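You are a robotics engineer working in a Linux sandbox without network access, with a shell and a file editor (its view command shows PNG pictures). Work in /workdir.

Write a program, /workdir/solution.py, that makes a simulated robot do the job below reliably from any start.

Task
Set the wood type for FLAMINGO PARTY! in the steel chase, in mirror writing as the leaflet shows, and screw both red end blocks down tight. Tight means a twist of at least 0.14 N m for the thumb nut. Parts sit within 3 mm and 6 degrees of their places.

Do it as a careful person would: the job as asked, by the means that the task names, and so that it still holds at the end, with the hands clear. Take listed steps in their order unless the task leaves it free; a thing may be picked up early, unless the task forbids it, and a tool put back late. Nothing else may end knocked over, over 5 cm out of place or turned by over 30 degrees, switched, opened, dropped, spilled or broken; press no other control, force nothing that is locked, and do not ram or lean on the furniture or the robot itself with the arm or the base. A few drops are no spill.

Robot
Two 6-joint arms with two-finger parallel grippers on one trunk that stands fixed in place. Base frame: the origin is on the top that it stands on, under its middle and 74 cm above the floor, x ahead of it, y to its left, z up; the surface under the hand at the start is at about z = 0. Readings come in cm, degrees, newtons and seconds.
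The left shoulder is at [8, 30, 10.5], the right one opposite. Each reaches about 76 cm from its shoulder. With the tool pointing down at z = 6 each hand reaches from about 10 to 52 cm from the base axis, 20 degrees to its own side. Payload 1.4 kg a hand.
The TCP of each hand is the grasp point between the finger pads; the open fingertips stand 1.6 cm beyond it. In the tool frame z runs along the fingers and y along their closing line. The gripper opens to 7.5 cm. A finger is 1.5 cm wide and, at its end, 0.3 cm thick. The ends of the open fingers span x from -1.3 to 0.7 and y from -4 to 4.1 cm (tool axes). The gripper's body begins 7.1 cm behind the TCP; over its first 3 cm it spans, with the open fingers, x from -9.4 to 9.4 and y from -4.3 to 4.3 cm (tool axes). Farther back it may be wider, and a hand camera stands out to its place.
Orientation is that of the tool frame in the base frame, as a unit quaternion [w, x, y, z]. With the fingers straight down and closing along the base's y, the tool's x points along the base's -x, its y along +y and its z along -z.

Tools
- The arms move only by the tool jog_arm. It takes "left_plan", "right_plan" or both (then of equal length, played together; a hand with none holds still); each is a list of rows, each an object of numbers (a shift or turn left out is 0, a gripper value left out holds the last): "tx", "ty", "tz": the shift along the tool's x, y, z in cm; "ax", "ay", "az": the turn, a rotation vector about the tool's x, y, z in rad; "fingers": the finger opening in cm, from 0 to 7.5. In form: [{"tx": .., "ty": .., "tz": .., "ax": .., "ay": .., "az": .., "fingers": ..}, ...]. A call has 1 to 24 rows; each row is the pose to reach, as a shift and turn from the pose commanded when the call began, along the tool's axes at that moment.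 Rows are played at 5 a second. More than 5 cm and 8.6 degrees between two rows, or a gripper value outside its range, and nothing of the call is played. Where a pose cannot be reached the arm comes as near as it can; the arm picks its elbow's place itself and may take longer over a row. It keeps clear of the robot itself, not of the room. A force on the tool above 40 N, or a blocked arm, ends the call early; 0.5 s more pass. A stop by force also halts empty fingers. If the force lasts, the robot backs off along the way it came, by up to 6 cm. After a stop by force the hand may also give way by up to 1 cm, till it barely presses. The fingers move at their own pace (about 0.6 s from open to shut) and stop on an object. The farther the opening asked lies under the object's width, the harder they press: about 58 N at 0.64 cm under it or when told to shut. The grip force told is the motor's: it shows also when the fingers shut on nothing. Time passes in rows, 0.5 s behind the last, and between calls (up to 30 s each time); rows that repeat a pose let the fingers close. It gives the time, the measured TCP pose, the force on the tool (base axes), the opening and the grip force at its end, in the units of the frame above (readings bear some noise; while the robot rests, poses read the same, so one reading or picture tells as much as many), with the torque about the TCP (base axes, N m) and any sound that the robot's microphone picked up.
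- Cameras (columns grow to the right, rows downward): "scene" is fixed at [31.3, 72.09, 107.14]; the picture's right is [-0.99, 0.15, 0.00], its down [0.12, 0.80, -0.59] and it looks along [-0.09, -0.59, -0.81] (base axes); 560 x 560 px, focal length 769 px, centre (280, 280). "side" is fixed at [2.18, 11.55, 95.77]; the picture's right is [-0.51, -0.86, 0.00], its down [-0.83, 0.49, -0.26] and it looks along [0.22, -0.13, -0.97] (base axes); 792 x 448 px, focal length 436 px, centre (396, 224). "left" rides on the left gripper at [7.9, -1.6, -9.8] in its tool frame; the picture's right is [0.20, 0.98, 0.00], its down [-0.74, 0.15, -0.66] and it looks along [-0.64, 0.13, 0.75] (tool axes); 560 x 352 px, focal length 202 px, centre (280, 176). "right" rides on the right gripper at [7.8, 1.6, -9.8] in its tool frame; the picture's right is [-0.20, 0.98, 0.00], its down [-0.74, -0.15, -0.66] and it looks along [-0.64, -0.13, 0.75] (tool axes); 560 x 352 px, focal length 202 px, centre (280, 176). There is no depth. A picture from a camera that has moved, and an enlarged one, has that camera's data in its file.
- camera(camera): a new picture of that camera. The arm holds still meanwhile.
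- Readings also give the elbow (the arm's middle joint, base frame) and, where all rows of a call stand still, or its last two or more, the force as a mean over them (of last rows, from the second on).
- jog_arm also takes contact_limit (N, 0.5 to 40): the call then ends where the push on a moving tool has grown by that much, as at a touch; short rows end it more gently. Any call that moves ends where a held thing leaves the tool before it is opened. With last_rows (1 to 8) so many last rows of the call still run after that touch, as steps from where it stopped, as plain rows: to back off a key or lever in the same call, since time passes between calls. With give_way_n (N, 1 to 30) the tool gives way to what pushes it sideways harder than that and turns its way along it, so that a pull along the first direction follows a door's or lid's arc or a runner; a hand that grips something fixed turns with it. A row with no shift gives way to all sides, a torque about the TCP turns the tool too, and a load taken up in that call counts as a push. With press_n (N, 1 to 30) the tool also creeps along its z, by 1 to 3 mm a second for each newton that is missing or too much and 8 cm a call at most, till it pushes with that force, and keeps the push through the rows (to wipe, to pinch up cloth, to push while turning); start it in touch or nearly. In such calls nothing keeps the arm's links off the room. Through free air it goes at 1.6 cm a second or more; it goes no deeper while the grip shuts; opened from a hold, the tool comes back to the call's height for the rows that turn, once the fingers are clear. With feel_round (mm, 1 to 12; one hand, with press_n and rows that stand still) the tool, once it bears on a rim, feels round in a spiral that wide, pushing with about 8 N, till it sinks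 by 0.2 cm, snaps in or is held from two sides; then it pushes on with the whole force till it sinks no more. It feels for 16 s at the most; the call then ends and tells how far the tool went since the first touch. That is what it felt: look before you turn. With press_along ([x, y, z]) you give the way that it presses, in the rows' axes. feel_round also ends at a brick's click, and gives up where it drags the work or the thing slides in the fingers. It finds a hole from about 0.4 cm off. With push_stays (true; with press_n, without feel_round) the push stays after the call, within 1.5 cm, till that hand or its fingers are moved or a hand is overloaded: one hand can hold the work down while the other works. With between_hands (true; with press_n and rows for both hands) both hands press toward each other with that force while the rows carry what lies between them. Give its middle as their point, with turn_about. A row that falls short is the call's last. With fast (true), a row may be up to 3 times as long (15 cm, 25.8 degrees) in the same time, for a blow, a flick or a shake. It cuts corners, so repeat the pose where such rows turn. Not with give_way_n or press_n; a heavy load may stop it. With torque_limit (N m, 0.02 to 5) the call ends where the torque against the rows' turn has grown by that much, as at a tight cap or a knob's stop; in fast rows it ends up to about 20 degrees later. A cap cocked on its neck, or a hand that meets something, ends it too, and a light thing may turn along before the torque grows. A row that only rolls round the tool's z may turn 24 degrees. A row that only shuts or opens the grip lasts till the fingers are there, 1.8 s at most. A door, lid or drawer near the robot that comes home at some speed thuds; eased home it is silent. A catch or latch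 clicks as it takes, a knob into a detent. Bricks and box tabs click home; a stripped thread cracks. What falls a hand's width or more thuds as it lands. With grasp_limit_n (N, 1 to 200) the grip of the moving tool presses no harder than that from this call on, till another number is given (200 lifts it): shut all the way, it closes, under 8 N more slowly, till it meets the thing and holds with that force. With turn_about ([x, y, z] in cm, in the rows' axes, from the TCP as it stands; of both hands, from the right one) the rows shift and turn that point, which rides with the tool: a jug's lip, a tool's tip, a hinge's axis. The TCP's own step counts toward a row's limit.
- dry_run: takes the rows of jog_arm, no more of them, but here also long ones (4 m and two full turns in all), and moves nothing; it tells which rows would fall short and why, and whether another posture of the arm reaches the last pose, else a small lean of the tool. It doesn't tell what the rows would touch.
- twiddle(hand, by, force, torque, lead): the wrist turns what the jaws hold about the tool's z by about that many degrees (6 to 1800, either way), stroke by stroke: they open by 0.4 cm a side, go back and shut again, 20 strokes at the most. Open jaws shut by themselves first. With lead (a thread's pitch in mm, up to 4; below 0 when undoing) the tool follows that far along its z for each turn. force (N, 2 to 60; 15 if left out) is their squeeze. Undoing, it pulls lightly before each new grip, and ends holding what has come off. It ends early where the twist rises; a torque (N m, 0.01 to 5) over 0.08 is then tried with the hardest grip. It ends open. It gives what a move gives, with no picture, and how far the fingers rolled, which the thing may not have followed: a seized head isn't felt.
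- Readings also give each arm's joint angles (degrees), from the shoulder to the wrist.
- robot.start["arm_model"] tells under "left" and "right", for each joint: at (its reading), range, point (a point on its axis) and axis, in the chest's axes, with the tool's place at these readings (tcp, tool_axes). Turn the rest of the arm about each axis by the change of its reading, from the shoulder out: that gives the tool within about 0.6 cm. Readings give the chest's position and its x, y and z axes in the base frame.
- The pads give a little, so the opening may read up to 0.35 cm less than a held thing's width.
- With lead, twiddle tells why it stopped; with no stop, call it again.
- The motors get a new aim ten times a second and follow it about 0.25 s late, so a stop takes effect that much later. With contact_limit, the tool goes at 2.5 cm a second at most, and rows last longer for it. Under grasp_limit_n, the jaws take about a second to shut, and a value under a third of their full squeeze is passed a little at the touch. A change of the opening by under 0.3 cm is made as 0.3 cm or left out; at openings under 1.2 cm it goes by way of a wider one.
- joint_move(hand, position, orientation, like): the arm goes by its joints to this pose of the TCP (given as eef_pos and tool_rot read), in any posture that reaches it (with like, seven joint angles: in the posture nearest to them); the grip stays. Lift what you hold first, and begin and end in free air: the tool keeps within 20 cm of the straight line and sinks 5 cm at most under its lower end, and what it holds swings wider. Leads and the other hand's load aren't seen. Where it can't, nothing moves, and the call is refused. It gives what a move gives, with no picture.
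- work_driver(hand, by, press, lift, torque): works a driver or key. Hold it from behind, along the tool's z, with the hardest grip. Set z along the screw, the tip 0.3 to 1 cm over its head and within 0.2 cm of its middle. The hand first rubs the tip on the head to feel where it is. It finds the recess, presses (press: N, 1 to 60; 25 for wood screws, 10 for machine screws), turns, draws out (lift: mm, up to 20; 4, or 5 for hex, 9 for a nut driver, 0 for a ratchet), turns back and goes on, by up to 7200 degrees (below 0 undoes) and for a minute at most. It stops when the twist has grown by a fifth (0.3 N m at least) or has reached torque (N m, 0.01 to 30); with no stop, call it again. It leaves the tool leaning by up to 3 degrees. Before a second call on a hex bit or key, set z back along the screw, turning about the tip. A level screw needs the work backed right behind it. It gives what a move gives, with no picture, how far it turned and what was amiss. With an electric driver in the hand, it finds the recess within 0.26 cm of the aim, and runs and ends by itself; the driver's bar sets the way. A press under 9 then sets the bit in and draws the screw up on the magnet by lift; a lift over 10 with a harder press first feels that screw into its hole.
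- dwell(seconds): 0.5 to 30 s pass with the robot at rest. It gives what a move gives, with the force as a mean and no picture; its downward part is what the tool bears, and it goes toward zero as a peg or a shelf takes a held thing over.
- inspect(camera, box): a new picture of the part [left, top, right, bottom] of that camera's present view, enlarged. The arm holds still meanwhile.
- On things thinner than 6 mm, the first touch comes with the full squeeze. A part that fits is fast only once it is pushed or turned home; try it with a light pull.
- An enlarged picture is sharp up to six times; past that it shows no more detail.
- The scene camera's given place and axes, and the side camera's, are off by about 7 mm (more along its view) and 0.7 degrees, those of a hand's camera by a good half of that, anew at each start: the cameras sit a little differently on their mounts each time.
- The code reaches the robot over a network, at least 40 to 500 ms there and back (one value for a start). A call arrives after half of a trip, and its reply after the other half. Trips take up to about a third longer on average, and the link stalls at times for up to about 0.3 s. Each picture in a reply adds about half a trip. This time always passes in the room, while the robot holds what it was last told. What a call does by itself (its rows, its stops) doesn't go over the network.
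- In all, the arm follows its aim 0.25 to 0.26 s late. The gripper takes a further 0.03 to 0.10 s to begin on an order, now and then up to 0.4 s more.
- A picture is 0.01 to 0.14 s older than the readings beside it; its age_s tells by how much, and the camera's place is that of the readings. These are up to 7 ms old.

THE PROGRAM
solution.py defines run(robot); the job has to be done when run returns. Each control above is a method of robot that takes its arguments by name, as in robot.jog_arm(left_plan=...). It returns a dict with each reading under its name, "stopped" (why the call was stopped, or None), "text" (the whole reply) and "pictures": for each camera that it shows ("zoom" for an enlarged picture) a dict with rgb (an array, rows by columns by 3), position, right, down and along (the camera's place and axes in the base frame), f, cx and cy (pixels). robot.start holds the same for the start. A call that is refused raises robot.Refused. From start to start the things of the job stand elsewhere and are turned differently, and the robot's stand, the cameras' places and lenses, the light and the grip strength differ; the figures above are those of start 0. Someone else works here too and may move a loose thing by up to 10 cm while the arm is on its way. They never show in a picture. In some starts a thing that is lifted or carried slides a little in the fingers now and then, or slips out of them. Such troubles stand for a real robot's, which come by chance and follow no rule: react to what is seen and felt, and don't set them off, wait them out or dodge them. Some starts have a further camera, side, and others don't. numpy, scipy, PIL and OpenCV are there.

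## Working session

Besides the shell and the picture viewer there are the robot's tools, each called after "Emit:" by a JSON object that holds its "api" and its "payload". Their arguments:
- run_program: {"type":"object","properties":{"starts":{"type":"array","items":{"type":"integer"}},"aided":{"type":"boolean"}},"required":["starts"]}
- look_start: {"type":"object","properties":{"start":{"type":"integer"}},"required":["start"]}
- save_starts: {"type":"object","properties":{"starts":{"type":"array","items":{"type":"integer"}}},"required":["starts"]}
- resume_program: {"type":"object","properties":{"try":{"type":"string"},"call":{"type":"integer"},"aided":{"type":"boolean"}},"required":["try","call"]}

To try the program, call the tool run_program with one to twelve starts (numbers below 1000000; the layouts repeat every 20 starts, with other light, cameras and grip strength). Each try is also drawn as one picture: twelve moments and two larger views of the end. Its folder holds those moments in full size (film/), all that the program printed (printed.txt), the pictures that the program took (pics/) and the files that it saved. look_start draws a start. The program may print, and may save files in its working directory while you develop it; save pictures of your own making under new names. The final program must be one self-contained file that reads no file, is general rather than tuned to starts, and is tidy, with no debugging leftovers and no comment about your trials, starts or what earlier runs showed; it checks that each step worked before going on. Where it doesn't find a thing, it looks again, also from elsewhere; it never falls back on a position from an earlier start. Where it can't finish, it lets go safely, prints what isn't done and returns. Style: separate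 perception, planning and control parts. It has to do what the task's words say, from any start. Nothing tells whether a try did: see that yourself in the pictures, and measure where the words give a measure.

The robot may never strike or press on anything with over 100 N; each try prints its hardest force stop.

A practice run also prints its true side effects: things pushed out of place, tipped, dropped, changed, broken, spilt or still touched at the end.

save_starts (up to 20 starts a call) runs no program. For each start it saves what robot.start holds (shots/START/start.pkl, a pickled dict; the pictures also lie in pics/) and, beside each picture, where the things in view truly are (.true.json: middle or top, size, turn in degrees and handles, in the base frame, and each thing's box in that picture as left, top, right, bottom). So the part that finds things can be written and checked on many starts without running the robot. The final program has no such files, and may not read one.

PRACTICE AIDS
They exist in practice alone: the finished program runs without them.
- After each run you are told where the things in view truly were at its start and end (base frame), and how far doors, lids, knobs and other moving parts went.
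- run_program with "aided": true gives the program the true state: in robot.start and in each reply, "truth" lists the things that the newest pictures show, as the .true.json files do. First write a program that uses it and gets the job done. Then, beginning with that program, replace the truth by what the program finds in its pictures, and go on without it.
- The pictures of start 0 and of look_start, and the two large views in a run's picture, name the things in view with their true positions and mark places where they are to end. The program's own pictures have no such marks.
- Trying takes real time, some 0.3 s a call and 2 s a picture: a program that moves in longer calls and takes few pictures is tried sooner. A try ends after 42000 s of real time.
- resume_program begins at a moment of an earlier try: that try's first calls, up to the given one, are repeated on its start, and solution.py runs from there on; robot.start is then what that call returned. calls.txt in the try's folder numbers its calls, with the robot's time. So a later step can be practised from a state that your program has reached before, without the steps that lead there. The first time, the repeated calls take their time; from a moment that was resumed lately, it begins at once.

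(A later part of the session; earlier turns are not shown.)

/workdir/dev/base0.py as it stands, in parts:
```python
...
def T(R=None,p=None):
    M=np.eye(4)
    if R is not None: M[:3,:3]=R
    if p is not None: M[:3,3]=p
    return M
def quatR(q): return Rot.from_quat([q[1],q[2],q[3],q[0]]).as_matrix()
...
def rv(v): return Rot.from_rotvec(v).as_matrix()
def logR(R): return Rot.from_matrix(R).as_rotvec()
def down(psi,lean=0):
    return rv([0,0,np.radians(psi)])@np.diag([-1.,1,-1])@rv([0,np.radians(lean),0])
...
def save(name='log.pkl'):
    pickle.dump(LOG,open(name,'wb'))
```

```bash
cd /workdir; ls runs/003_start0 ; cut -c1-330 runs/003_start0/printed.txt | head -80
```

```text
calls.txt
film
film.png
log.pkl
pics
printed.txt
solution.py
/workdir/runs/003_start0 ['.link', 'solution.py', 'printed.txt', 'pics']
left cmd [36. 28. 22.] err [ 2.15  1.2  -6.6 ] [-0.23  1.15 -0.23] F [0.0, 0.7, -0.4] q [1.2, 22.7, 0.0, 70.9, 87.5, 89.8, 1.0] pics []
t: 1.0
left_eef_pos: [38.15, 29.2, 15.4]
left_tool_rot: [-0.01, 0.002, 1.0, -0.002]
left_wrist_force: [0.0, 0.7, -0.4]
left_torque: [0.01, 0.0, 0.0]
left_width: 7.51
left_finger_force: 0.0
left_joint angles: [1.2, 22.7, 0.0, 70.9, 87.5, 89.8, 1.0]
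left_elbow: [18.2, 29.71, 34.92]
left hand out of reach, approached as far as the arm can: row 2 (row 2: joint 4 at its end (1 is at the shoulder); short by 0.9 cm and 0.0 degrees)
right_eef_pos: [39.76, -29.54, 11.94]
right_tool_rot: [-0.014, 0.0, 1.0, 0.003]
right_wrist_force: [-0.1, -0.1, -0.3]
right_torque: [0.01, -0.02, 0.0]
right_width: 7.51
right_finger_force: 0.1
right_joint angles: [0.6, 26.2, 0.0, 73.8, 81.6, 89.7, 0.6]
right_elbow: [19.71, -29.91, 34.2]
left joints allow a turn about the tool's z of: [120.0, -120.0]
chest position: [0.02, -0.01, 10.5]
chest axes: [[1.0, 0.0, 0.0], [0.0, 1.0, 0.0], [0.0, 0.0, 1.0]] 1.421234369277954
dict_keys(['stopped', 'text', 't', 'left_eef_pos', 'left_tool_rot', 'left_wrist_force', 'left_torque', 'left_width', 'left_finger_force', 'left_joint angles', 'left_elbow', 'left hand out of reach, approached as far as the arm can', 'right_eef_pos', 'right_tool_rot', 'right_wrist_force', 'right_torque', 'right_width', 'right_fin
left cmd [30. 15. 22.] err [ 2.24  1.11 -6.14] [-0.07  1.02  0.33] F [0.2, -0.4, -0.4] q [29.8, 16.3, 0.0, 78.4, 86.2, 89.4, -15.0] pics []
left cmd [28.  0. 16.] err [ 1.88  1.07 -5.9 ] [-0.    0.49  0.32] F [-0.9, 2.0, -0.4] q [54.2, 31.9, 0.0, 69.1, 79.3, 89.6, -35.5] pics []
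left cmd [28.5  0.   8. ] err [ 2.03  0.52 -4.45] [-1.05 -0.08 -0.16] F [0.9, -0.8, 8.8] q [53.9, 33.8, 0.0, 81.0, 64.4, 89.5, -36.3] pics []
left cmd [28.5  0.   8. ] err [ 0.86  0.69 -4.54] [-0.97  2.59  0.08] F [-0.5, -0.8, 10.0] q [54.2, 33.5, 0.0, 81.6, 65.6, 87.3, -35.8] pics []
3.6
left cmd [28.5  0.   8. ] err [ 2.02  0.55 -5.28] [-1.38  0.57  0.4 ] F [0.2, -0.9, 3.7] q [53.6, 34.2, 0.0, 82.2, 62.8, 88.8, -36.0] pics []
2.61
left cmd [28.5  0.   8. ] err [ 2.    0.58 -5.25] [-1.22  0.24  0.65] F [-1.5, -1.3, 6.2] q [53.7, 34.1, 0.0, 82.2, 62.9, 89.1, -35.6] pics []
0.96
left cmd [28.6  0.   8. ] err [ 1.9   0.64 -5.27] [-1.13  0.32  0.81] F [-3.0, 0.8, 5.4] q [53.6, 34.1, 0.0, 82.2, 62.9, 89.1, -35.6] pics []
left cmd [28.7  0.   8. ] err [ 1.8   0.64 -5.27] [-1.22  0.24  0.81] F [-1.3, -0.2, 4.9] q [53.6, 34.1, 0.0, 82.2, 62.9, 89.1, -35.6] pics []
left cmd [28.8  0.   8. ] err [ 1.7   0.64 -5.27] [-1.22  0.24  0.81] F [-2.2, 0.1, 4.1] q [53.6, 34.1, 0.0, 82.2, 62.9, 89.1, -35.6] pics []
left cmd [28.9  0.   8. ] err [ 1.6   0.64 -5.27] [-1.22  0.24  0.81] F [-2.3, 0.3, 3.5] q [53.6, 34.1, 0.0, 82.2, 62.9, 89.1, -35.6] pics []
left cmd [29.  0.  8.] err [ 1.51  0.65 -5.27] [-1.13  0.32  0.81] F [-3.7, 0.1, 3.2] q [53.6, 34.1, 0.0, 82.2, 62.9, 89.1, -35.6] pics []
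left cmd [29.1  0.   8. ] err [ 1.42  0.66 -5.27] [-1.13  0.32  0.81] F [-2.4, -0.2, 1.0] q [53.6, 34.1, 0.0, 82.2, 62.9, 89.1, -35.6] pics []
left cmd [29.  0.  8.] err [ 1.52  0.65 -5.27] [-1.13  0.32  0.81] F [-2.3, 0.2, 1.3] q [53.6, 34.1, 0.0, 82.2, 62.9, 89.1, -35.6] pics []
left cmd [28.9  0.   8. ] err [ 1.61  0.64 -5.26] [-1.13  0.32  0.81] F [-1.8, 0.9, 1.7] q [53.6, 34.1, 0.0, 82.2, 62.9, 89.1, -35.6] pics []
left cmd [28.8  0.   8. ] err [ 1.71  0.63 -5.26] [-1.13  0.16  0.81] F [-2.1, -0.7, 2.1] q [53.6, 34.1, 0.0, 82.2, 62.9, 89.1, -35.6] pics []
left cmd [28.7  0.   8. ] err [ 1.8   0.62 -5.26] [-1.22  0.24  0.81] F [-1.0, -1.7, 4.4] q [53.6, 34.1, 0.0, 82.2, 62.9, 89.1, -35.6] pics []
left cmd [28.6  0.   8. ] err [ 1.9   0.62 -5.27] [-1.13  0.16  0.81] F [-1.2, -0.6, 5.0] q [53.6, 34.1, 0.0, 82.2, 62.9, 89.1, -35.6] pics []
left cmd [28.5  0.   8. ] err [ 1.96  0.59 -5.26] [-1.22  0.08  0.65] F [-0.9, -1.3, 5.2] q [53.7, 34.1, 0.0, 82.3, 62.8, 89.2, -35.5] pics []
left cmd [28.4  0.   8. ] err [ 2.03  0.54 -5.23] [-1.22  0.08  0.65] F [-1.4, -0.6, 4.3] q [53.9, 34.0, 0.0, 82.3, 62.7, 89.3, -35.4] pics []
left cmd [28.3  0.   8. ] err [ 2.13  0.54 -5.24] [-1.22 -0.08  0.65] F [-0.2, -1.1, 4.6] q [53.9, 33.9, 0.0, 82.6, 62.5, 89.4, -35.3] pics []
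left cmd [28.3  0.   7.9] err [ 2.1   0.53 -5.13] [-1.3  -0.32  0.81] F [0.0, -1.5, 5.5] q [54.0, 33.7, 0.0, 82.8, 62.2, 89.5, -35.2] pics []
left cmd [28.3  0.   7.8] err [ 2.13  0.54 -5.05] [-1.3  -0.32  0.81] F [-0.5, -1.6, 7.3] q [54.0, 33.7, 0.0, 82.9, 62.2, 89.5, -35.2] pics []
left cmd [28.3  0.   7.7] err [ 2.13  0.54 -4.95] [-1.3  -0.32  0.81] F [0.4, -2.2, 7.8] q [54.0, 33.7, 0.0, 82.9, 62.2, 89.5, -35.2] pics []
left cmd [28.3  0.   7.6] err [ 2.14  0.55 -4.86] [-1.3  -0.32  0.81] F [-0.3, -0.3, 7.1] q [53.9, 33.7, 0.0, 82.9, 62.2, 89.5, -35.2] pics []
left cmd [28.3  0.   7.5] err [ 2.14  0.55 -4.76] [-1.3  -0.32  0.81] F [0.0, -2.6, 8.1] q [53.9, 33.7, 0.0, 82.9, 62.2, 89.5, -35.2] pics []
left cmd [28.3  0.   7.4] err [ 2.15  0.55 -4.67] [-1.3  -0.49  0.81] F [0.1, -1.7, 8.2] q [53.9, 33.7, 0.0, 82.9, 62.1, 89.5, -35.2] pics []
left cmd [28.3  0.   7.5] err [ 2.15  0.56 -4.76] [-1.3  -0.49  0.81] F [-0.7, -1.5, 7.0] q [53.9, 33.7, 0.0, 82.9, 62.2, 89.5, -35.2] pics []
left cmd [28.3  0.   7.6] err [ 2.12  0.54 -4.86] [-1.3  -0.49  0.81] F [-0.8, 0.0, 7.2] q [54.0, 33.7, 0.0, 82.9, 62.2, 89.6, -35.2] pics []
left cmd [28.3  0.   7.7] err [ 2.17  0.58 -4.95] [-1.3  -0.32  0.97] F [-1.6, -1.5, 5.0] q [53.9, 33.7, 0.0, 82.9, 62.2, 89.6, -35.2] pics []
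left cmd [28.3  0.   7.8] err [ 2.17  0.57 -5.05] [-1.3  -0.32  0.97] F [-0.2, -1.3, 6.5] q [53.9, 33.7, 0.0, 82.9, 62.2, 89.6, -35.2] pics []
left cmd [28.3  0.   7.9] err [ 2.13  0.55 -5.15] [-1.3  -0.32  0.81] F [-1.3, -0.5, 6.0] q [54.0, 33.7, 0.0, 82.9, 62.2, 89.6, -35.2] pics []
left cmd [28.3  0.   8. ] err [ 2.14  0.57 -5.25] [-1.3  -0.32  0.81] F [-0.8, 0.0, 5.3] q [53.9, 33.7, 0.0, 82.9, 62.2, 89.6, -35.2] pics []
left cmd [28.3  0.   8.1] err [ 2.12  0.55 -5.34] [-1.3  -0.32  0.81] F [-1.0, 0.1, 4.1] q [54.0, 33.7, 0.0, 82.9, 62.2, 89.6, -35.2] pics []
left cmd [28.3  0.   8.2] err [ 2.14  0.57 -5.43] [-1.3  -0.32  0.81] F [-0.4, -1.3, 3.7] q [53.9, 33.7, 0.0, 82.9, 62.2, 89.6, -35.2] pics []
every row is in reach
{'stopped': None, 'text': 'left hand would fall short: row 1 (row 1: joint 6 at its end (1 is at the shoulder); short by 0.2 cm and 87.0 degrees; no clear posture reaches the last pose from here)', 'left hand would fall short': 'row 1 (row 1: joint 6 at its end (1 is at the shoulder); short by 0.2 cm and 87.0 degrees; no clear p
right cmd [ 36. -28.  22.] err [ 2.29 -1.24 -7.  ] [0.23 1.83 0.23] F [0.7, -0.3, -0.4] q [1.1, 23.6, 0.0, 70.6, 87.6, 89.7, 0.9] pics []
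right cmd [ 28. -20.  12.] err [ 3.09 -1.87 -5.27] [  0.     0.97 -10.14] F [1.3, -0.1, 1.2] q [25.4, 5.6, 0.0, 111.9, 63.3, 89.5, -54.5] pics []
187.42321705818176
```

View /workdir/runs/003_start0/film.png

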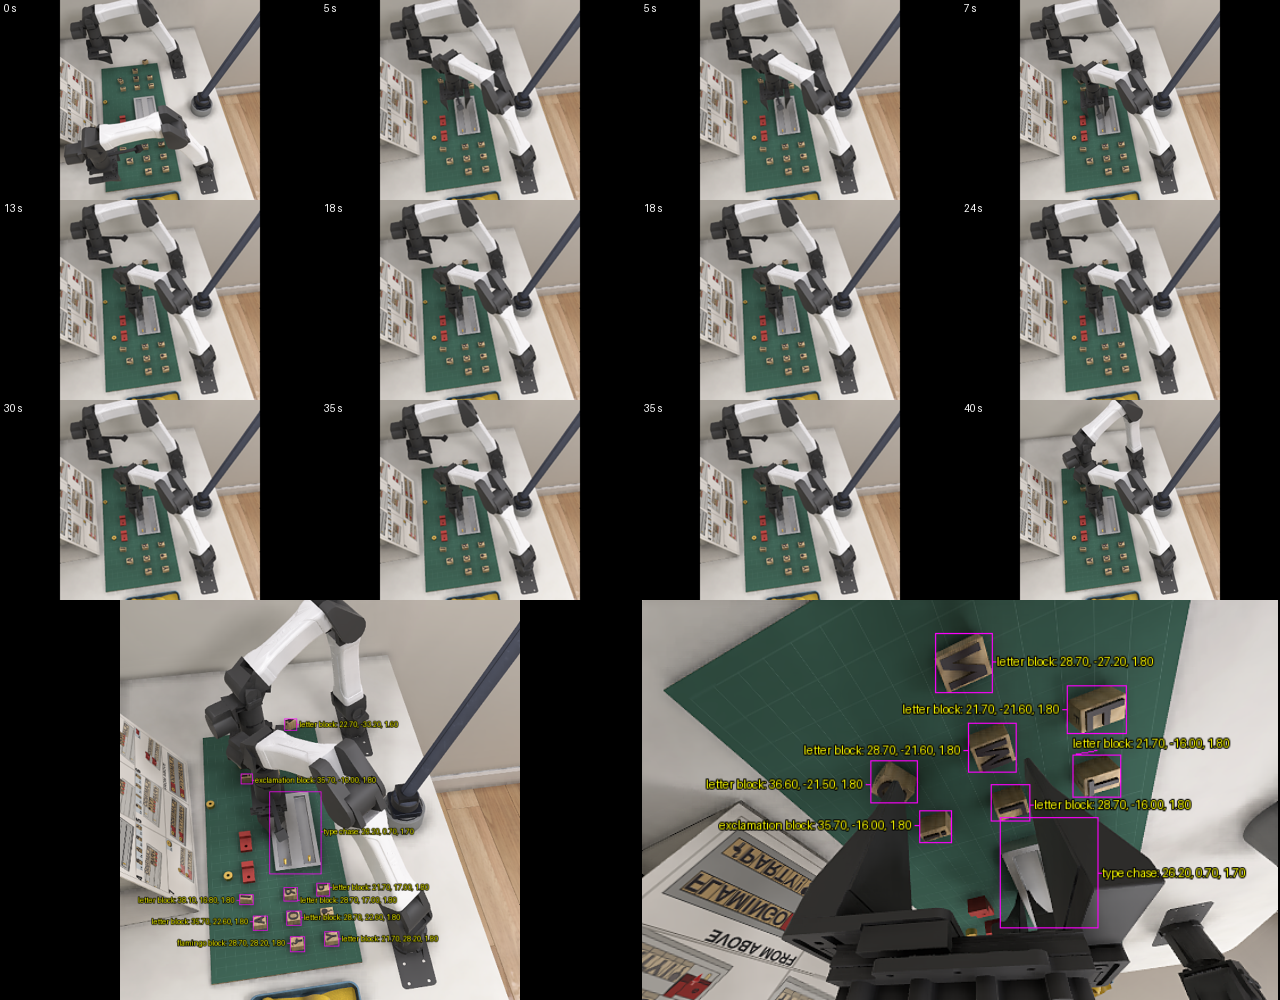

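```bash
cd /workdir; python3 -c "
import pickle,numpy as np
from PIL import Image
L=pickle.load(open('runs/003_start0/log.pkl','rb'))
for e in [e for e in L if e['kind']=='move'][-2:]: print(e['r']['text']); print()
P=[e for e in L if e['kind']=='pic']
print([(e['cam'],e['box']) for e in P])
im=Image.new('RGB',(560*3,352*4))
k=0
for e in P:
    if e['cam'] in('scene','side'): continue
    if k<12: im.paste(Image.fromarray(e['pic']['rgb']),(560*(k%3),352*(k//3)))
    k+=1
im.save('pics/m1.png')
"; ls -la --time-style=full-iso runs/003_start0/pics | grep png | cut -c30-
```

```text
t: 36.2
left_eef_pos: [30.44, 0.57, 2.77]
left_tool_rot: [0.01, 0.702, 0.712, -0.006]
left_wrist_force: [-0.1, -1.1, 4.6]
left_torque: [-0.08, -0.21, 0.15]
left_width: 0.96
left_finger_force: 58.0
left_joint angles: [53.9, 33.7, 0.0, 82.9, 62.2, 89.6, -35.2]
left_elbow: [15.81, 16.48, 32.49]
right_eef_pos: [38.29, -29.24, 15.0]
right_tool_rot: [-0.016, -0.002, 1.0, 0.002]
right_wrist_force: [0.7, -0.3, -0.4]
right_torque: [-0.02, -0.03, -0.02]
right_width: 7.51
right_finger_force: 0.0
right_joint angles: [1.1, 23.6, 0.0, 70.6, 87.6, 89.7, 0.9]
right_elbow: [18.61, -29.81, 34.7]
right hand out of reach, approached as far as the arm can: row 2 (row 2: joint 4 at its end (1 is at the shoulder); short by 1.5 cm and 0.0 degrees)
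right joints allow a turn about the tool's z of: [120.0, -120.0]
chest position: [0.02, -0.01, 10.5]
chest axes: [[1.0, 0.0, 0.0001], [0.0, 1.0, 0.0], [-0.0001, 0.0, 1.0]]

t: 39.2
left_eef_pos: [30.44, 0.57, 2.77]
left_tool_rot: [0.01, 0.702, 0.712, -0.005]
left_wrist_force: [0.5, -0.8, 3.4]
left_torque: [0.08, -0.11, 0.14]
left_width: 0.96
left_finger_force: 57.8
left_joint angles: [53.9, 33.7, 0.0, 82.9, 62.2, 89.6, -35.2]
left_elbow: [15.81, 16.48, 32.49]
right_eef_pos: [31.09, -21.87, 6.73]
right_tool_rot: [-0.006, -0.642, 0.767, 0.006]
right_wrist_force: [1.3, -0.1, 1.2]
right_torque: [-0.01, 0.01, -0.02]
right_width: 7.51
right_finger_force: 0.0
right_joint angles: [25.4, 5.6, 0.0, 111.9, 63.3, 89.5, -54.5]
right_elbow: [10.07, -27.99, 36.79]
right hand out of reach, approached as far as the arm can: row 11 (row 11: the arm would meet the other arm; short by 0.3 cm and 2.0 degrees)
right joints allow a turn about the tool's z of: [160.0, -30.0]
chest position: [0.02, -0.01, 10.5]
chest axes: [[1.0, 0.0, 0.0], [0.0, 1.0, 0.0], [0.0, 0.0, 1.0]]

[('left', None), ('left', None), ('left', None), ('left', [140, 0, 420, 176]), ('left', None), ('left', [140, 60, 420, 236]), ('scene', None), ('side', None), ('left', None), ('left', [200, 100, 380, 213]), ('left', None), ('left', [200, 100, 380, 213]), ('left', None), ('left', [200, 100, 380, 213]), ('right', None), ('right', None), ('right', [140, 100, 420, 276])]
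64 1970-01-01 00:00:00.000000000 +0000 000_left.png
22 1970-01-01 00:00:00.000000000 +0000 000_right.png
08 1970-01-01 00:00:00.000000000 +0000 000_scene.png
65 1970-01-01 00:00:00.000000000 +0000 000_side.png
84 1970-01-01 00:00:00.000000000 +0000 002_left.png
12 1970-01-01 00:00:00.000000000 +0000 004_left.png
40 1970-01-01 00:00:00.000000000 +0000 007_left.png
56 1970-01-01 00:00:00.000000000 +0000 008_zoom.png
42 1970-01-01 00:00:00.000000000 +0000 010_left.png
27 1970-01-01 00:00:00.000000000 +0000 011_zoom.png
66 1970-01-01 00:00:00.000000000 +0000 012_scene.png
29 1970-01-01 00:00:00.000000000 +0000 013_side.png
74 1970-01-01 00:00:00.000000000 +0000 015_left.png
96 1970-01-01 00:00:00.000000000 +0000 016_zoom.png
42 1970-01-01 00:00:00.000000000 +0000 018_left.png
58 1970-01-01 00:00:00.000000000 +0000 019_zoom.png
79 1970-01-01 00:00:00.000000000 +0000 021_left.png
68 1970-01-01 00:00:00.000000000 +0000 022_zoom.png
75 1970-01-01 00:00:00.000000000 +0000 059_right.png
20 1970-01-01 00:00:00.000000000 +0000 061_right.png
22 1970-01-01 00:00:00.000000000 +0000 062_zoom.png
```

View /workdir/pics/m1.png

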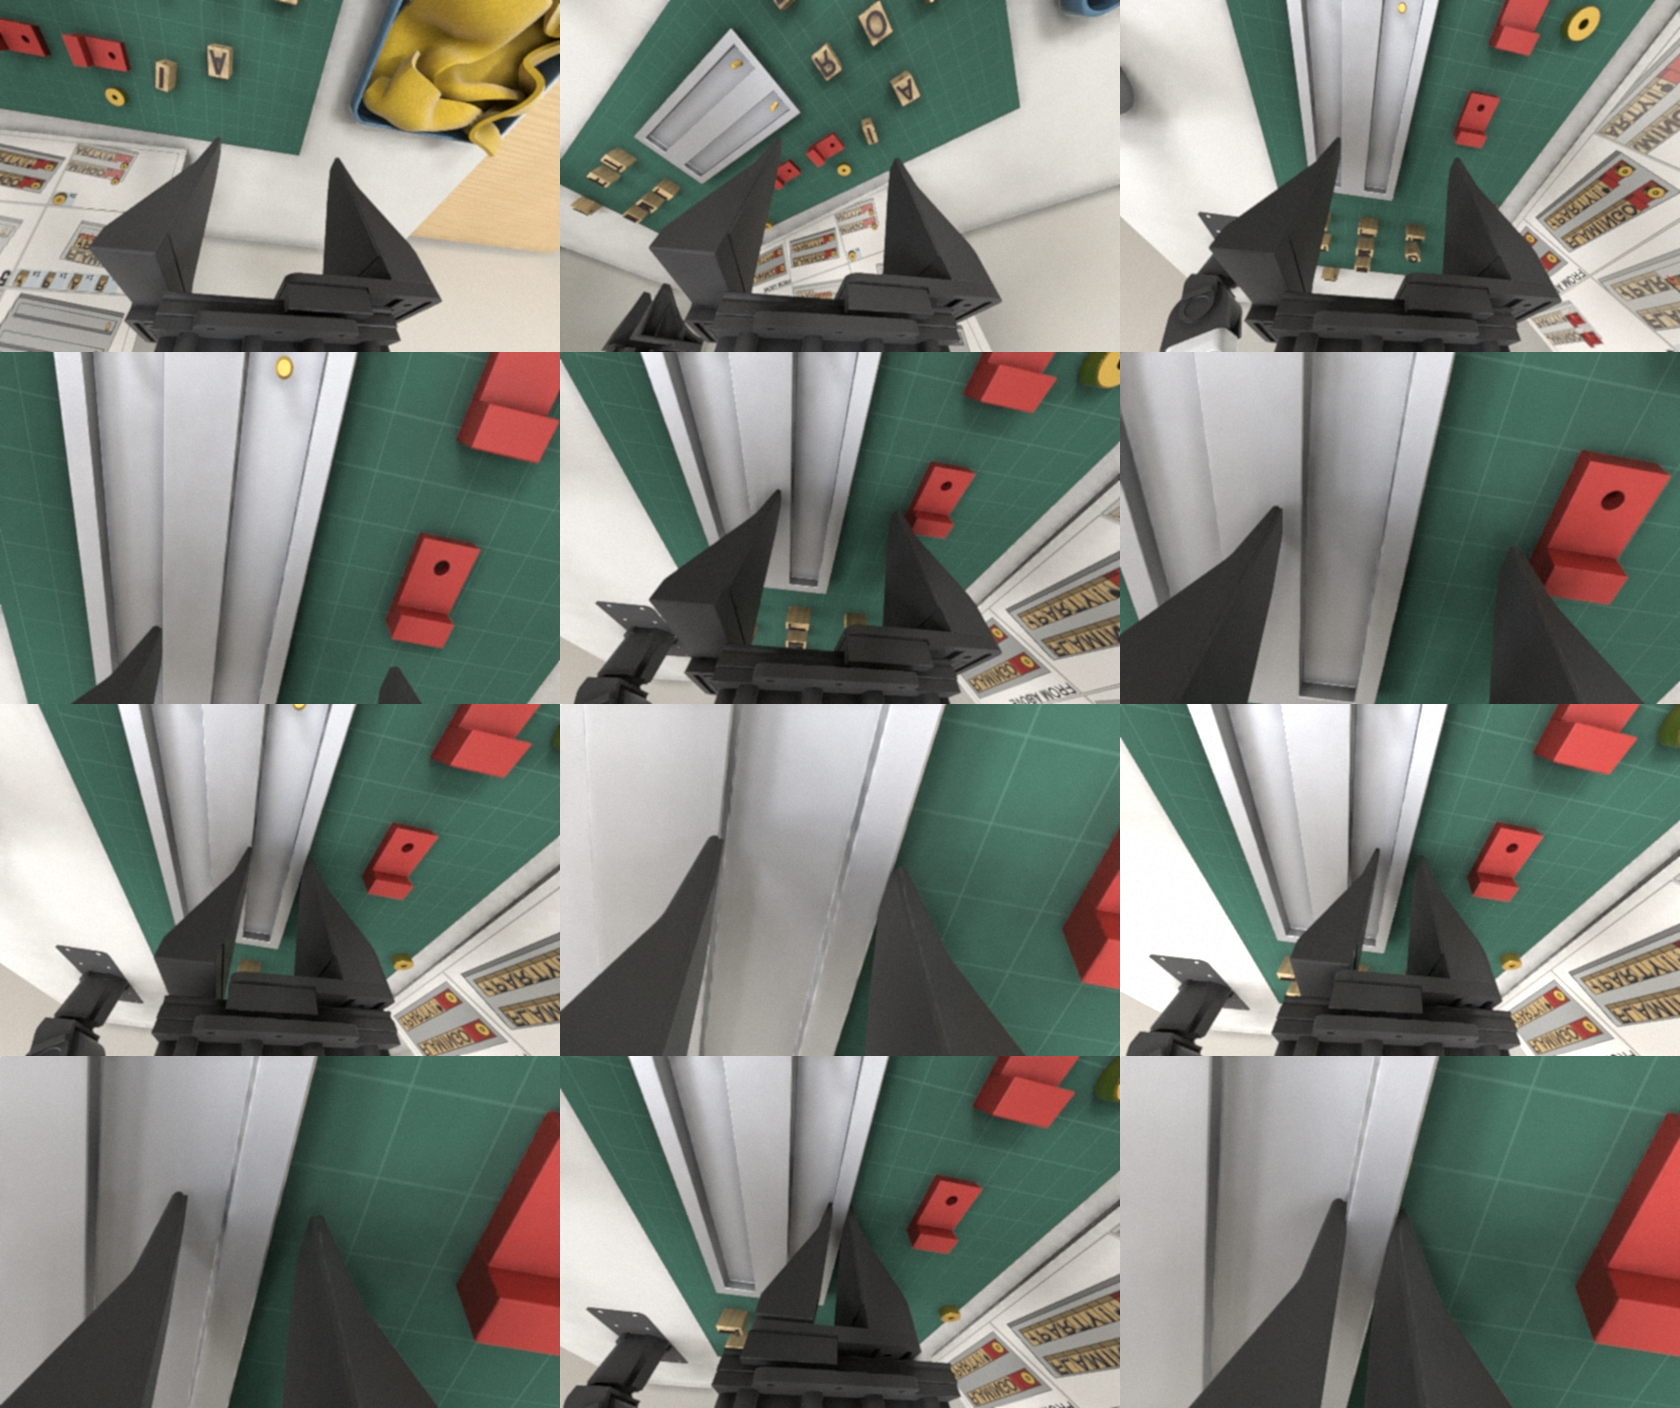

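```bash
cd /workdir; cat >> dev/base0.py <<'E'
class Kin:
    def __init__(s,start,side):
        m=start['arm_model'][side]; idx=[0,1,3,4,5,6]; s.idx=idx
        s.at=np.array(m['at'])[idx]; s.lim=np.array(m['range'])[idx]
        c=np.array(start['chest position'])
        s.pt=np.array(m['point'])[idx]+c; s.ax=np.array(m['axis'])[idx]; s.ax/=np.linalg.norm(s.ax,axis=1)[:,None]
        U,_,V=np.linalg.svd(np.array(m['tool_axes']).T); s.M=T(U@V,np.array(m['tcp'])+c)
    def fk(s,q,jac=False):
        G=np.eye(4); A=[];P=[]
        for i in range(6):
            A.append(G[:3,:3]@s.ax[i]); P.append(G[:3,:3]@s.pt[i]+G[:3,3])
            R=rv(s.ax[i]*np.radians(q[i]-s.at[i])); G=G@T(R,s.pt[i]-R@s.pt[i])
        G=G@s.M
        if not jac: return G
        A=np.array(A);P=np.array(P)
        return G,np.vstack([np.cross(A,G[:3,3]-P).T,A.T])
    def ik(s,G,q0=None,it=40):
        q=np.array(s.at if q0 is None else q0,float)
        for _ in range(it):
            F,J=s.fk(q,True); e=np.r_[G[:3,3]-F[:3,3],10*logR(G[:3,:3]@F[:3,:3].T)]; J=J.copy(); J[3:]*=10
            if np.linalg.norm(e)<1e-3: break
            d=np.degrees(np.linalg.solve(J.T@J+0.05*np.eye(6),J.T@e)); q+=d*min(1,25/np.abs(d).max())
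        return q,np.linalg.norm(e)
    def margin(s,q): return np.minimum(q-s.lim[:,0],s.lim[:,1]-q)
E
cat > dev/t1.py <<'E'
from base0 import *
st=pickle.load(open('../shots/0/start.pkl','rb'))
L=pickle.load(open('../runs/003_start0/log.pkl','rb'))
K={s:Kin(st,s) for s in('left','right')}
for e in [e for e in L if e['kind']=='move'][::7]:
    s=e['side'];q=np.array(e['r'][s+'_joint angles'])[K[s].idx];F=K[s].fk(q)
    print(F[:3,3]-e['r'][s+'_eef_pos'],np.degrees(logR(F[:3,:3]@quatR(e['r'][s+'_tool_rot']).T)))
k=K['left']
print('max z straight down vs radius; min z')
for r in (6,8,10,12,15,20,25,30,35,40,45,50,52,55):
    out=[]
    for lean in (-30,-15,0,15,30):
        ok=[];q=None
        for z in range(0,40,1):
            q,e=k.ik(T(down(0,lean),[6+r,30,z]),q)
            if e<.01 and k.margin(q).min()>0: ok.append(z)
        out.append((lean,(ok[0],ok[-1]) if ok else None))
    print(r,out, k.ik(T(down(0,0),[6+r,30,3]))[0])
print(down(0,15)[:,2])
for s in range(20):
    st=pickle.load(open(f'../shots/{s}/start.pkl','rb'))
    print(s,list(st['pictures']),st['left_eef_pos'],st['right_eef_pos'],st['chest position'],st['arm_model']['left']['point'][0],[ (p['f'],p['rgb'].shape[:2]) for p in st['pictures'].values()],st['pictures']['scene']['position'])
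E
cd dev; python3 t1.py
```

```text
[ 0.02 -0.02 -0.03] [ 0.05 -0.04  0.03]
[ 0.03 -0.02  0.05] [-0.04 -0.06 -0.01]
[ 0.02 -0.02  0.04] [-0.04 -0.06 -0.01]
[ 0.01 -0.05  0.01] [-0.05 -0.02 -0.01]
[-0.02  0.    0.01] [ 0.09  0.12 -0.01]
[0.01 0.01 0.  ] [ 0.03 -0.03 -0.03]
max z straight down vs radius; min z
6 [(-30, (1, 17)), (-15, (0, 14)), (0, (0, 12)), (15, (0, 11)), (30, (0, 10))] [ -0.07 -38.75 151.78  66.96  90.    -0.07]
8 [(-30, (0, 20)), (-15, (0, 16)), (0, (0, 13)), (15, (0, 11)), (30, (0, 10))] [ -0.06 -32.52 149.43  63.09  90.    -0.06]
10 [(-30, (0, 22)), (-15, (0, 18)), (0, (0, 14)), (15, (0, 12)), (30, (0, 10))] [ -0.05 -26.65 146.69  59.96  90.    -0.05]
12 [(-30, (0, 24)), (-15, (0, 19)), (0, (0, 15)), (15, (0, 12)), (30, (0, 10))] [ -0.04 -21.13 143.62  57.51  90.    -0.04]
15 [(-30, (0, 26)), (-15, (0, 21)), (0, (0, 16)), (15, (0, 13)), (30, (0, 9))] [ -0.03 -13.44 138.47  54.96  90.    -0.04]
20 [(-30, (0, 29)), (-15, (0, 23)), (0, (0, 17)), (15, (0, 13)), (30, (0, 8))] [ -0.03  -1.84 128.61  53.22  90.    -0.03]
25 [(-30, (0, 30)), (-15, (0, 23)), (0, (0, 17)), (15, (0, 12)), (30, (0, 5))] [ -0.02   8.78 117.27  53.95  90.    -0.02]
30 [(-30, (0, 30)), (-15, (0, 23)), (0, (0, 16)), (15, (0, 9)), (30, (0, 1))] [ -0.02  19.01 104.29  56.7   90.    -0.02]
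35 [(-30, (0, 30)), (-15, (0, 22)), (0, (0, 14)), (15, (0, 6)), (30, None)] [-0.01 29.47 89.13 61.4  90.   -0.02]
40 [(-30, (0, 28)), (-15, (0, 20)), (0, (0, 11)), (15, None), (30, None)] [-0.01 41.15 70.25 68.59 90.   -0.01]
45 [(-30, (0, 25)), (-15, (0, 16)), (0, (0, 5)), (15, None), (30, None)] [-0.01 57.47 40.99 81.53 90.   -0.01]
50 [(-30, (0, 20)), (-15, (0, 9)), (0, None), (15, None), (30, None)] [-0.01 65.63 27.62 86.32 90.   -0.01]
52 [(-30, (0, 17)), (-15, (0, 5)), (0, None), (15, None), (30, None)] [-0.01 66.88 26.24 86.26 90.   -0.01]
55 [(-30, (0, 13)), (-15, None), (0, None), (15, None), (30, None)] [-0.01 67.67 26.24 85.14 90.   -0.01]
[-0.26  0.   -0.97]
0 ['scene', 'right', 'left', 'side'] [39.65, 29.59, 11.48] [39.75, -29.57, 11.94] [0.02, -0.01, 10.5] [6.0, 30.0, -4.09] [(769.3, (560, 560)), (202.5, (352, 560)), (202.5, (352, 560)), (435.5, (448, 792))] [ 31.3   72.09 107.14]
1 ['scene', 'right', 'left', 'side'] [39.76, 29.58, 11.61] [39.78, -29.59, 12.01] [-0.0, -0.0, 10.51] [6.0, 30.0, -4.09] [(535.4, (560, 560)), (202.5, (352, 560)), (202.5, (352, 560)), (491.0, (448, 792))] [30.02 61.51 73.35]
2 ['scene', 'right', 'left', 'side'] [39.68, 29.53, 11.5] [39.67, -29.61, 12.0] [0.03, -0.0, 10.5] [6.0, 30.0, -4.09] [(539.5, (560, 560)), (202.5, (352, 560)), (202.5, (352, 560)), (564.8, (448, 792))] [35.78 52.96 77.46]
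3 ['scene', 'right', 'left', 'side'] [39.63, 29.54, 11.48] [39.79, -29.58, 11.98] [0.0, 0.0, 10.51] [6.0, 30.0, -4.09] [(769.3, (560, 560)), (202.5, (352, 560)), (202.5, (352, 560)), (531.0, (448, 792))] [-29.86  81.49  74.59]
4 ['scene', 'right', 'left', 'side'] [39.63, 29.55, 11.67] [39.62, -29.62, 12.21] [0.0, -0.0, 10.51] [6.0, 30.0, -4.09] [(580.1, (560, 560)), (202.5, (352, 560)), (202.5, (352, 560)), (450.9, (448, 792))] [-10.78 -50.73  78.83]
5 ['scene', 'right', 'left', 'side'] [39.65, 29.54, 11.49] [39.75, -29.65, 11.99] [0.01, -0.01, 10.51] [6.0, 30.0, -4.09] [(618.1, (560, 560)), (202.5, (352, 560)), (202.5, (352, 560)), (615.4, (448, 792))] [-10.75  37.84  81.4 ]
6 ['scene', 'right', 'left', 'side'] [39.61, 29.56, 10.88] [39.81, -29.56, 12.0] [-0.01, 0.0, 10.51] [6.0, 30.0, -4.09] [(676.1, (560, 560)), (202.5, (352, 560)), (202.5, (352, 560)), (544.0, (448, 792))] [-17.62  35.92  73.61]
7 ['scene', 'right', 'left', 'side'] [39.7, 29.56, 11.03] [39.8, -29.59, 11.92] [0.01, 0.01, 10.51] [6.0, 30.0, -4.09] [(565.3, (560, 560)), (202.5, (352, 560)), (202.5, (352, 560)), (615.4, (448, 792))] [  5.09   5.06 100.1 ]
8 ['scene', 'right', 'left', 'side'] [39.66, 29.57, 12.68] [39.77, -29.58, 11.99] [-0.0, 0.01, 10.52] [6.0, 30.0, -4.09] [(586.9, (560, 560)), (202.5, (352, 560)), (202.5, (352, 560)), (525.5, (448, 792))] [-10.3   32.36  85.41]
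9 ['scene', 'right', 'left', 'side'] [39.73, 29.59, 11.48] [39.67, -29.59, 12.01] [0.01, -0.0, 10.48] [6.0, 30.0, -4.09] [(641.7, (560, 560)), (202.5, (352, 560)), (202.5, (352, 560)), (615.4, (448, 792))] [-12.91  37.54  78.1 ]
10 ['scene', 'right', 'left', 'side'] [39.61, 29.61, 11.49] [39.74, -29.63, 12.01] [-0.0, 0.02, 10.52] [6.0, 30.0, -4.09] [(543.2, (560, 560)), (202.5, (352, 560)), (202.5, (352, 560)), (615.4, (448, 792))] [-17.41 -51.83  69.26]
11 ['scene', 'right', 'left', 'side'] [39.67, 29.55, 11.52] [39.69, -29.58, 12.05] [-0.01, 0.01, 10.5] [6.0, 30.0, -4.09] [(769.3, (560, 560)), (202.5, (352, 560)), (202.5, (352, 560)), (615.4, (448, 792))] [ -1.06  76.01 105.04]
12 ['scene', 'right', 'left', 'side'] [39.54, 29.62, 11.54] [39.77, -29.64, 12.02] [-0.01, 0.01, 10.49] [6.0, 30.0, -4.09] [(540.8, (560, 560)), (202.5, (352, 560)), (202.5, (352, 560)), (615.4, (448, 792))] [ 10.32   1.82 100.11]
13 ['scene', 'right', 'left', 'side'] [39.61, 29.61, 11.41] [39.77, -29.56, 11.96] [-0.01, -0.01, 10.5] [6.0, 30.0, -4.09] [(677.8, (560, 560)), (202.5, (352, 560)), (202.5, (352, 560)), (565.5, (448, 792))] [-13.16  42.22  82.47]
14 ['scene', 'right', 'left', 'side'] [39.66, 29.61, 11.06] [39.85, -29.55, 11.94] [-0.01, 0.01, 10.51] [6.0, 30.0, -4.09] [(769.3, (560, 560)), (202.5, (352, 560)), (202.5, (352, 560)), (480.2, (448, 792))] [ 37.39  78.17 103.5 ]
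15 ['scene', 'right', 'left', 'side'] [39.52, 29.61, 11.46] [39.68, -29.56, 12.02] [0.01, 0.01, 10.49] [6.0, 30.0, -4.09] [(588.2, (560, 560)), (202.5, (352, 560)), (202.5, (352, 560)), (496.6, (448, 792))] [-4.79 41.49 82.94]
16 ['scene', 'right', 'left', 'side'] [39.85, 29.54, 12.18] [39.58, -29.58, 12.18] [-0.0, 0.02, 10.51] [6.0, 30.0, -4.09] [(631.5, (560, 560)), (202.5, (352, 560)), (202.5, (352, 560)), (560.8, (448, 792))] [-2.17  1.97 97.64]
17 ['scene', 'right', 'left', 'side'] [39.55, 29.55, 11.43] [39.77, -29.58, 11.99] [-0.01, -0.01, 10.51] [6.0, 30.0, -4.09] [(563.3, (560, 560)), (202.5, (352, 560)), (202.5, (352, 560)), (615.4, (448, 792))] [  1.18 -50.84  75.65]
18 ['scene', 'right', 'left', 'side'] [39.66, 29.57, 11.66] [39.49, -29.61, 12.19] [-0.0, 0.0, 10.51] [6.0, 30.0, -4.09] [(704.6, (560, 560)), (202.5, (352, 560)), (202.5, (352, 560)), (506.6, (448, 792))] [-6.43 45.54 79.53]
19 ['scene', 'right', 'left', 'side'] [39.58, 29.64, 11.14] [39.85, -29.61, 11.92] [-0.01, 0.0, 10.5] [6.0, 30.0, -4.09] [(574.5, (560, 560)), (202.5, (352, 560)), (202.5, (352, 560)), (499.5, (448, 792))] [ -9.36 -38.82  78.15]
```

```bash
cd /workdir; cat >> dev/base0.py <<'E'
def camT(p):
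    R=np.array([p['right'],p['down'],p['along']],float).T; U,_,V=np.linalg.svd(R); return T(U@V,p['position'])
def Kmat(p): return np.array([[p['f'],0,p['cx']-.5],[0,p['f'],p['cy']-.5],[0,0,1]])
def proj(p,C,X):
    Y=(np.asarray(X,float)-C[:3,3])@C[:3,:3]; return Y[...,:2]/Y[...,2:]*p['f']+[p['cx']-.5,p['cy']-.5]
def topview(p,C,z,x0,x1,y0,y1,s):
    import cv2
    X,Y=np.meshgrid(np.arange(x1,x0,-1/s),np.arange(y1,y0,-1/s),indexing='ij')
    uv=proj(p,C,np.dstack([X,Y,np.full_like(X,z)])).astype(np.float32)
    return cv2.remap(p['rgb'],uv[...,0],uv[...,1],cv2.INTER_CUBIC)
E
cat > dev/t2.py <<'E'
from base0 import *
import cv2
from PIL import Image
for part in range(2):
  ims=[]
  for s in range(part*10,part*10+10):
    st=pickle.load(open(f'../shots/{s}/start.pkl','rb'))
    p=st['pictures']['side']
    im=topview(p,camT(p),1.5,5,60,-55,50,6.2); cv2.putText(im,str(s),(5,25),0,1,(255,0,0),2); ims.append(im)
  ims+= [ims[0]*0]*2
  Image.fromarray(np.vstack([np.hstack(ims[i*3:i*3+3]) for i in range(4)])).save(f'../pics/m{part+1}.png')
E
cd dev; python3 t2.py
```

```text
(no output)
```

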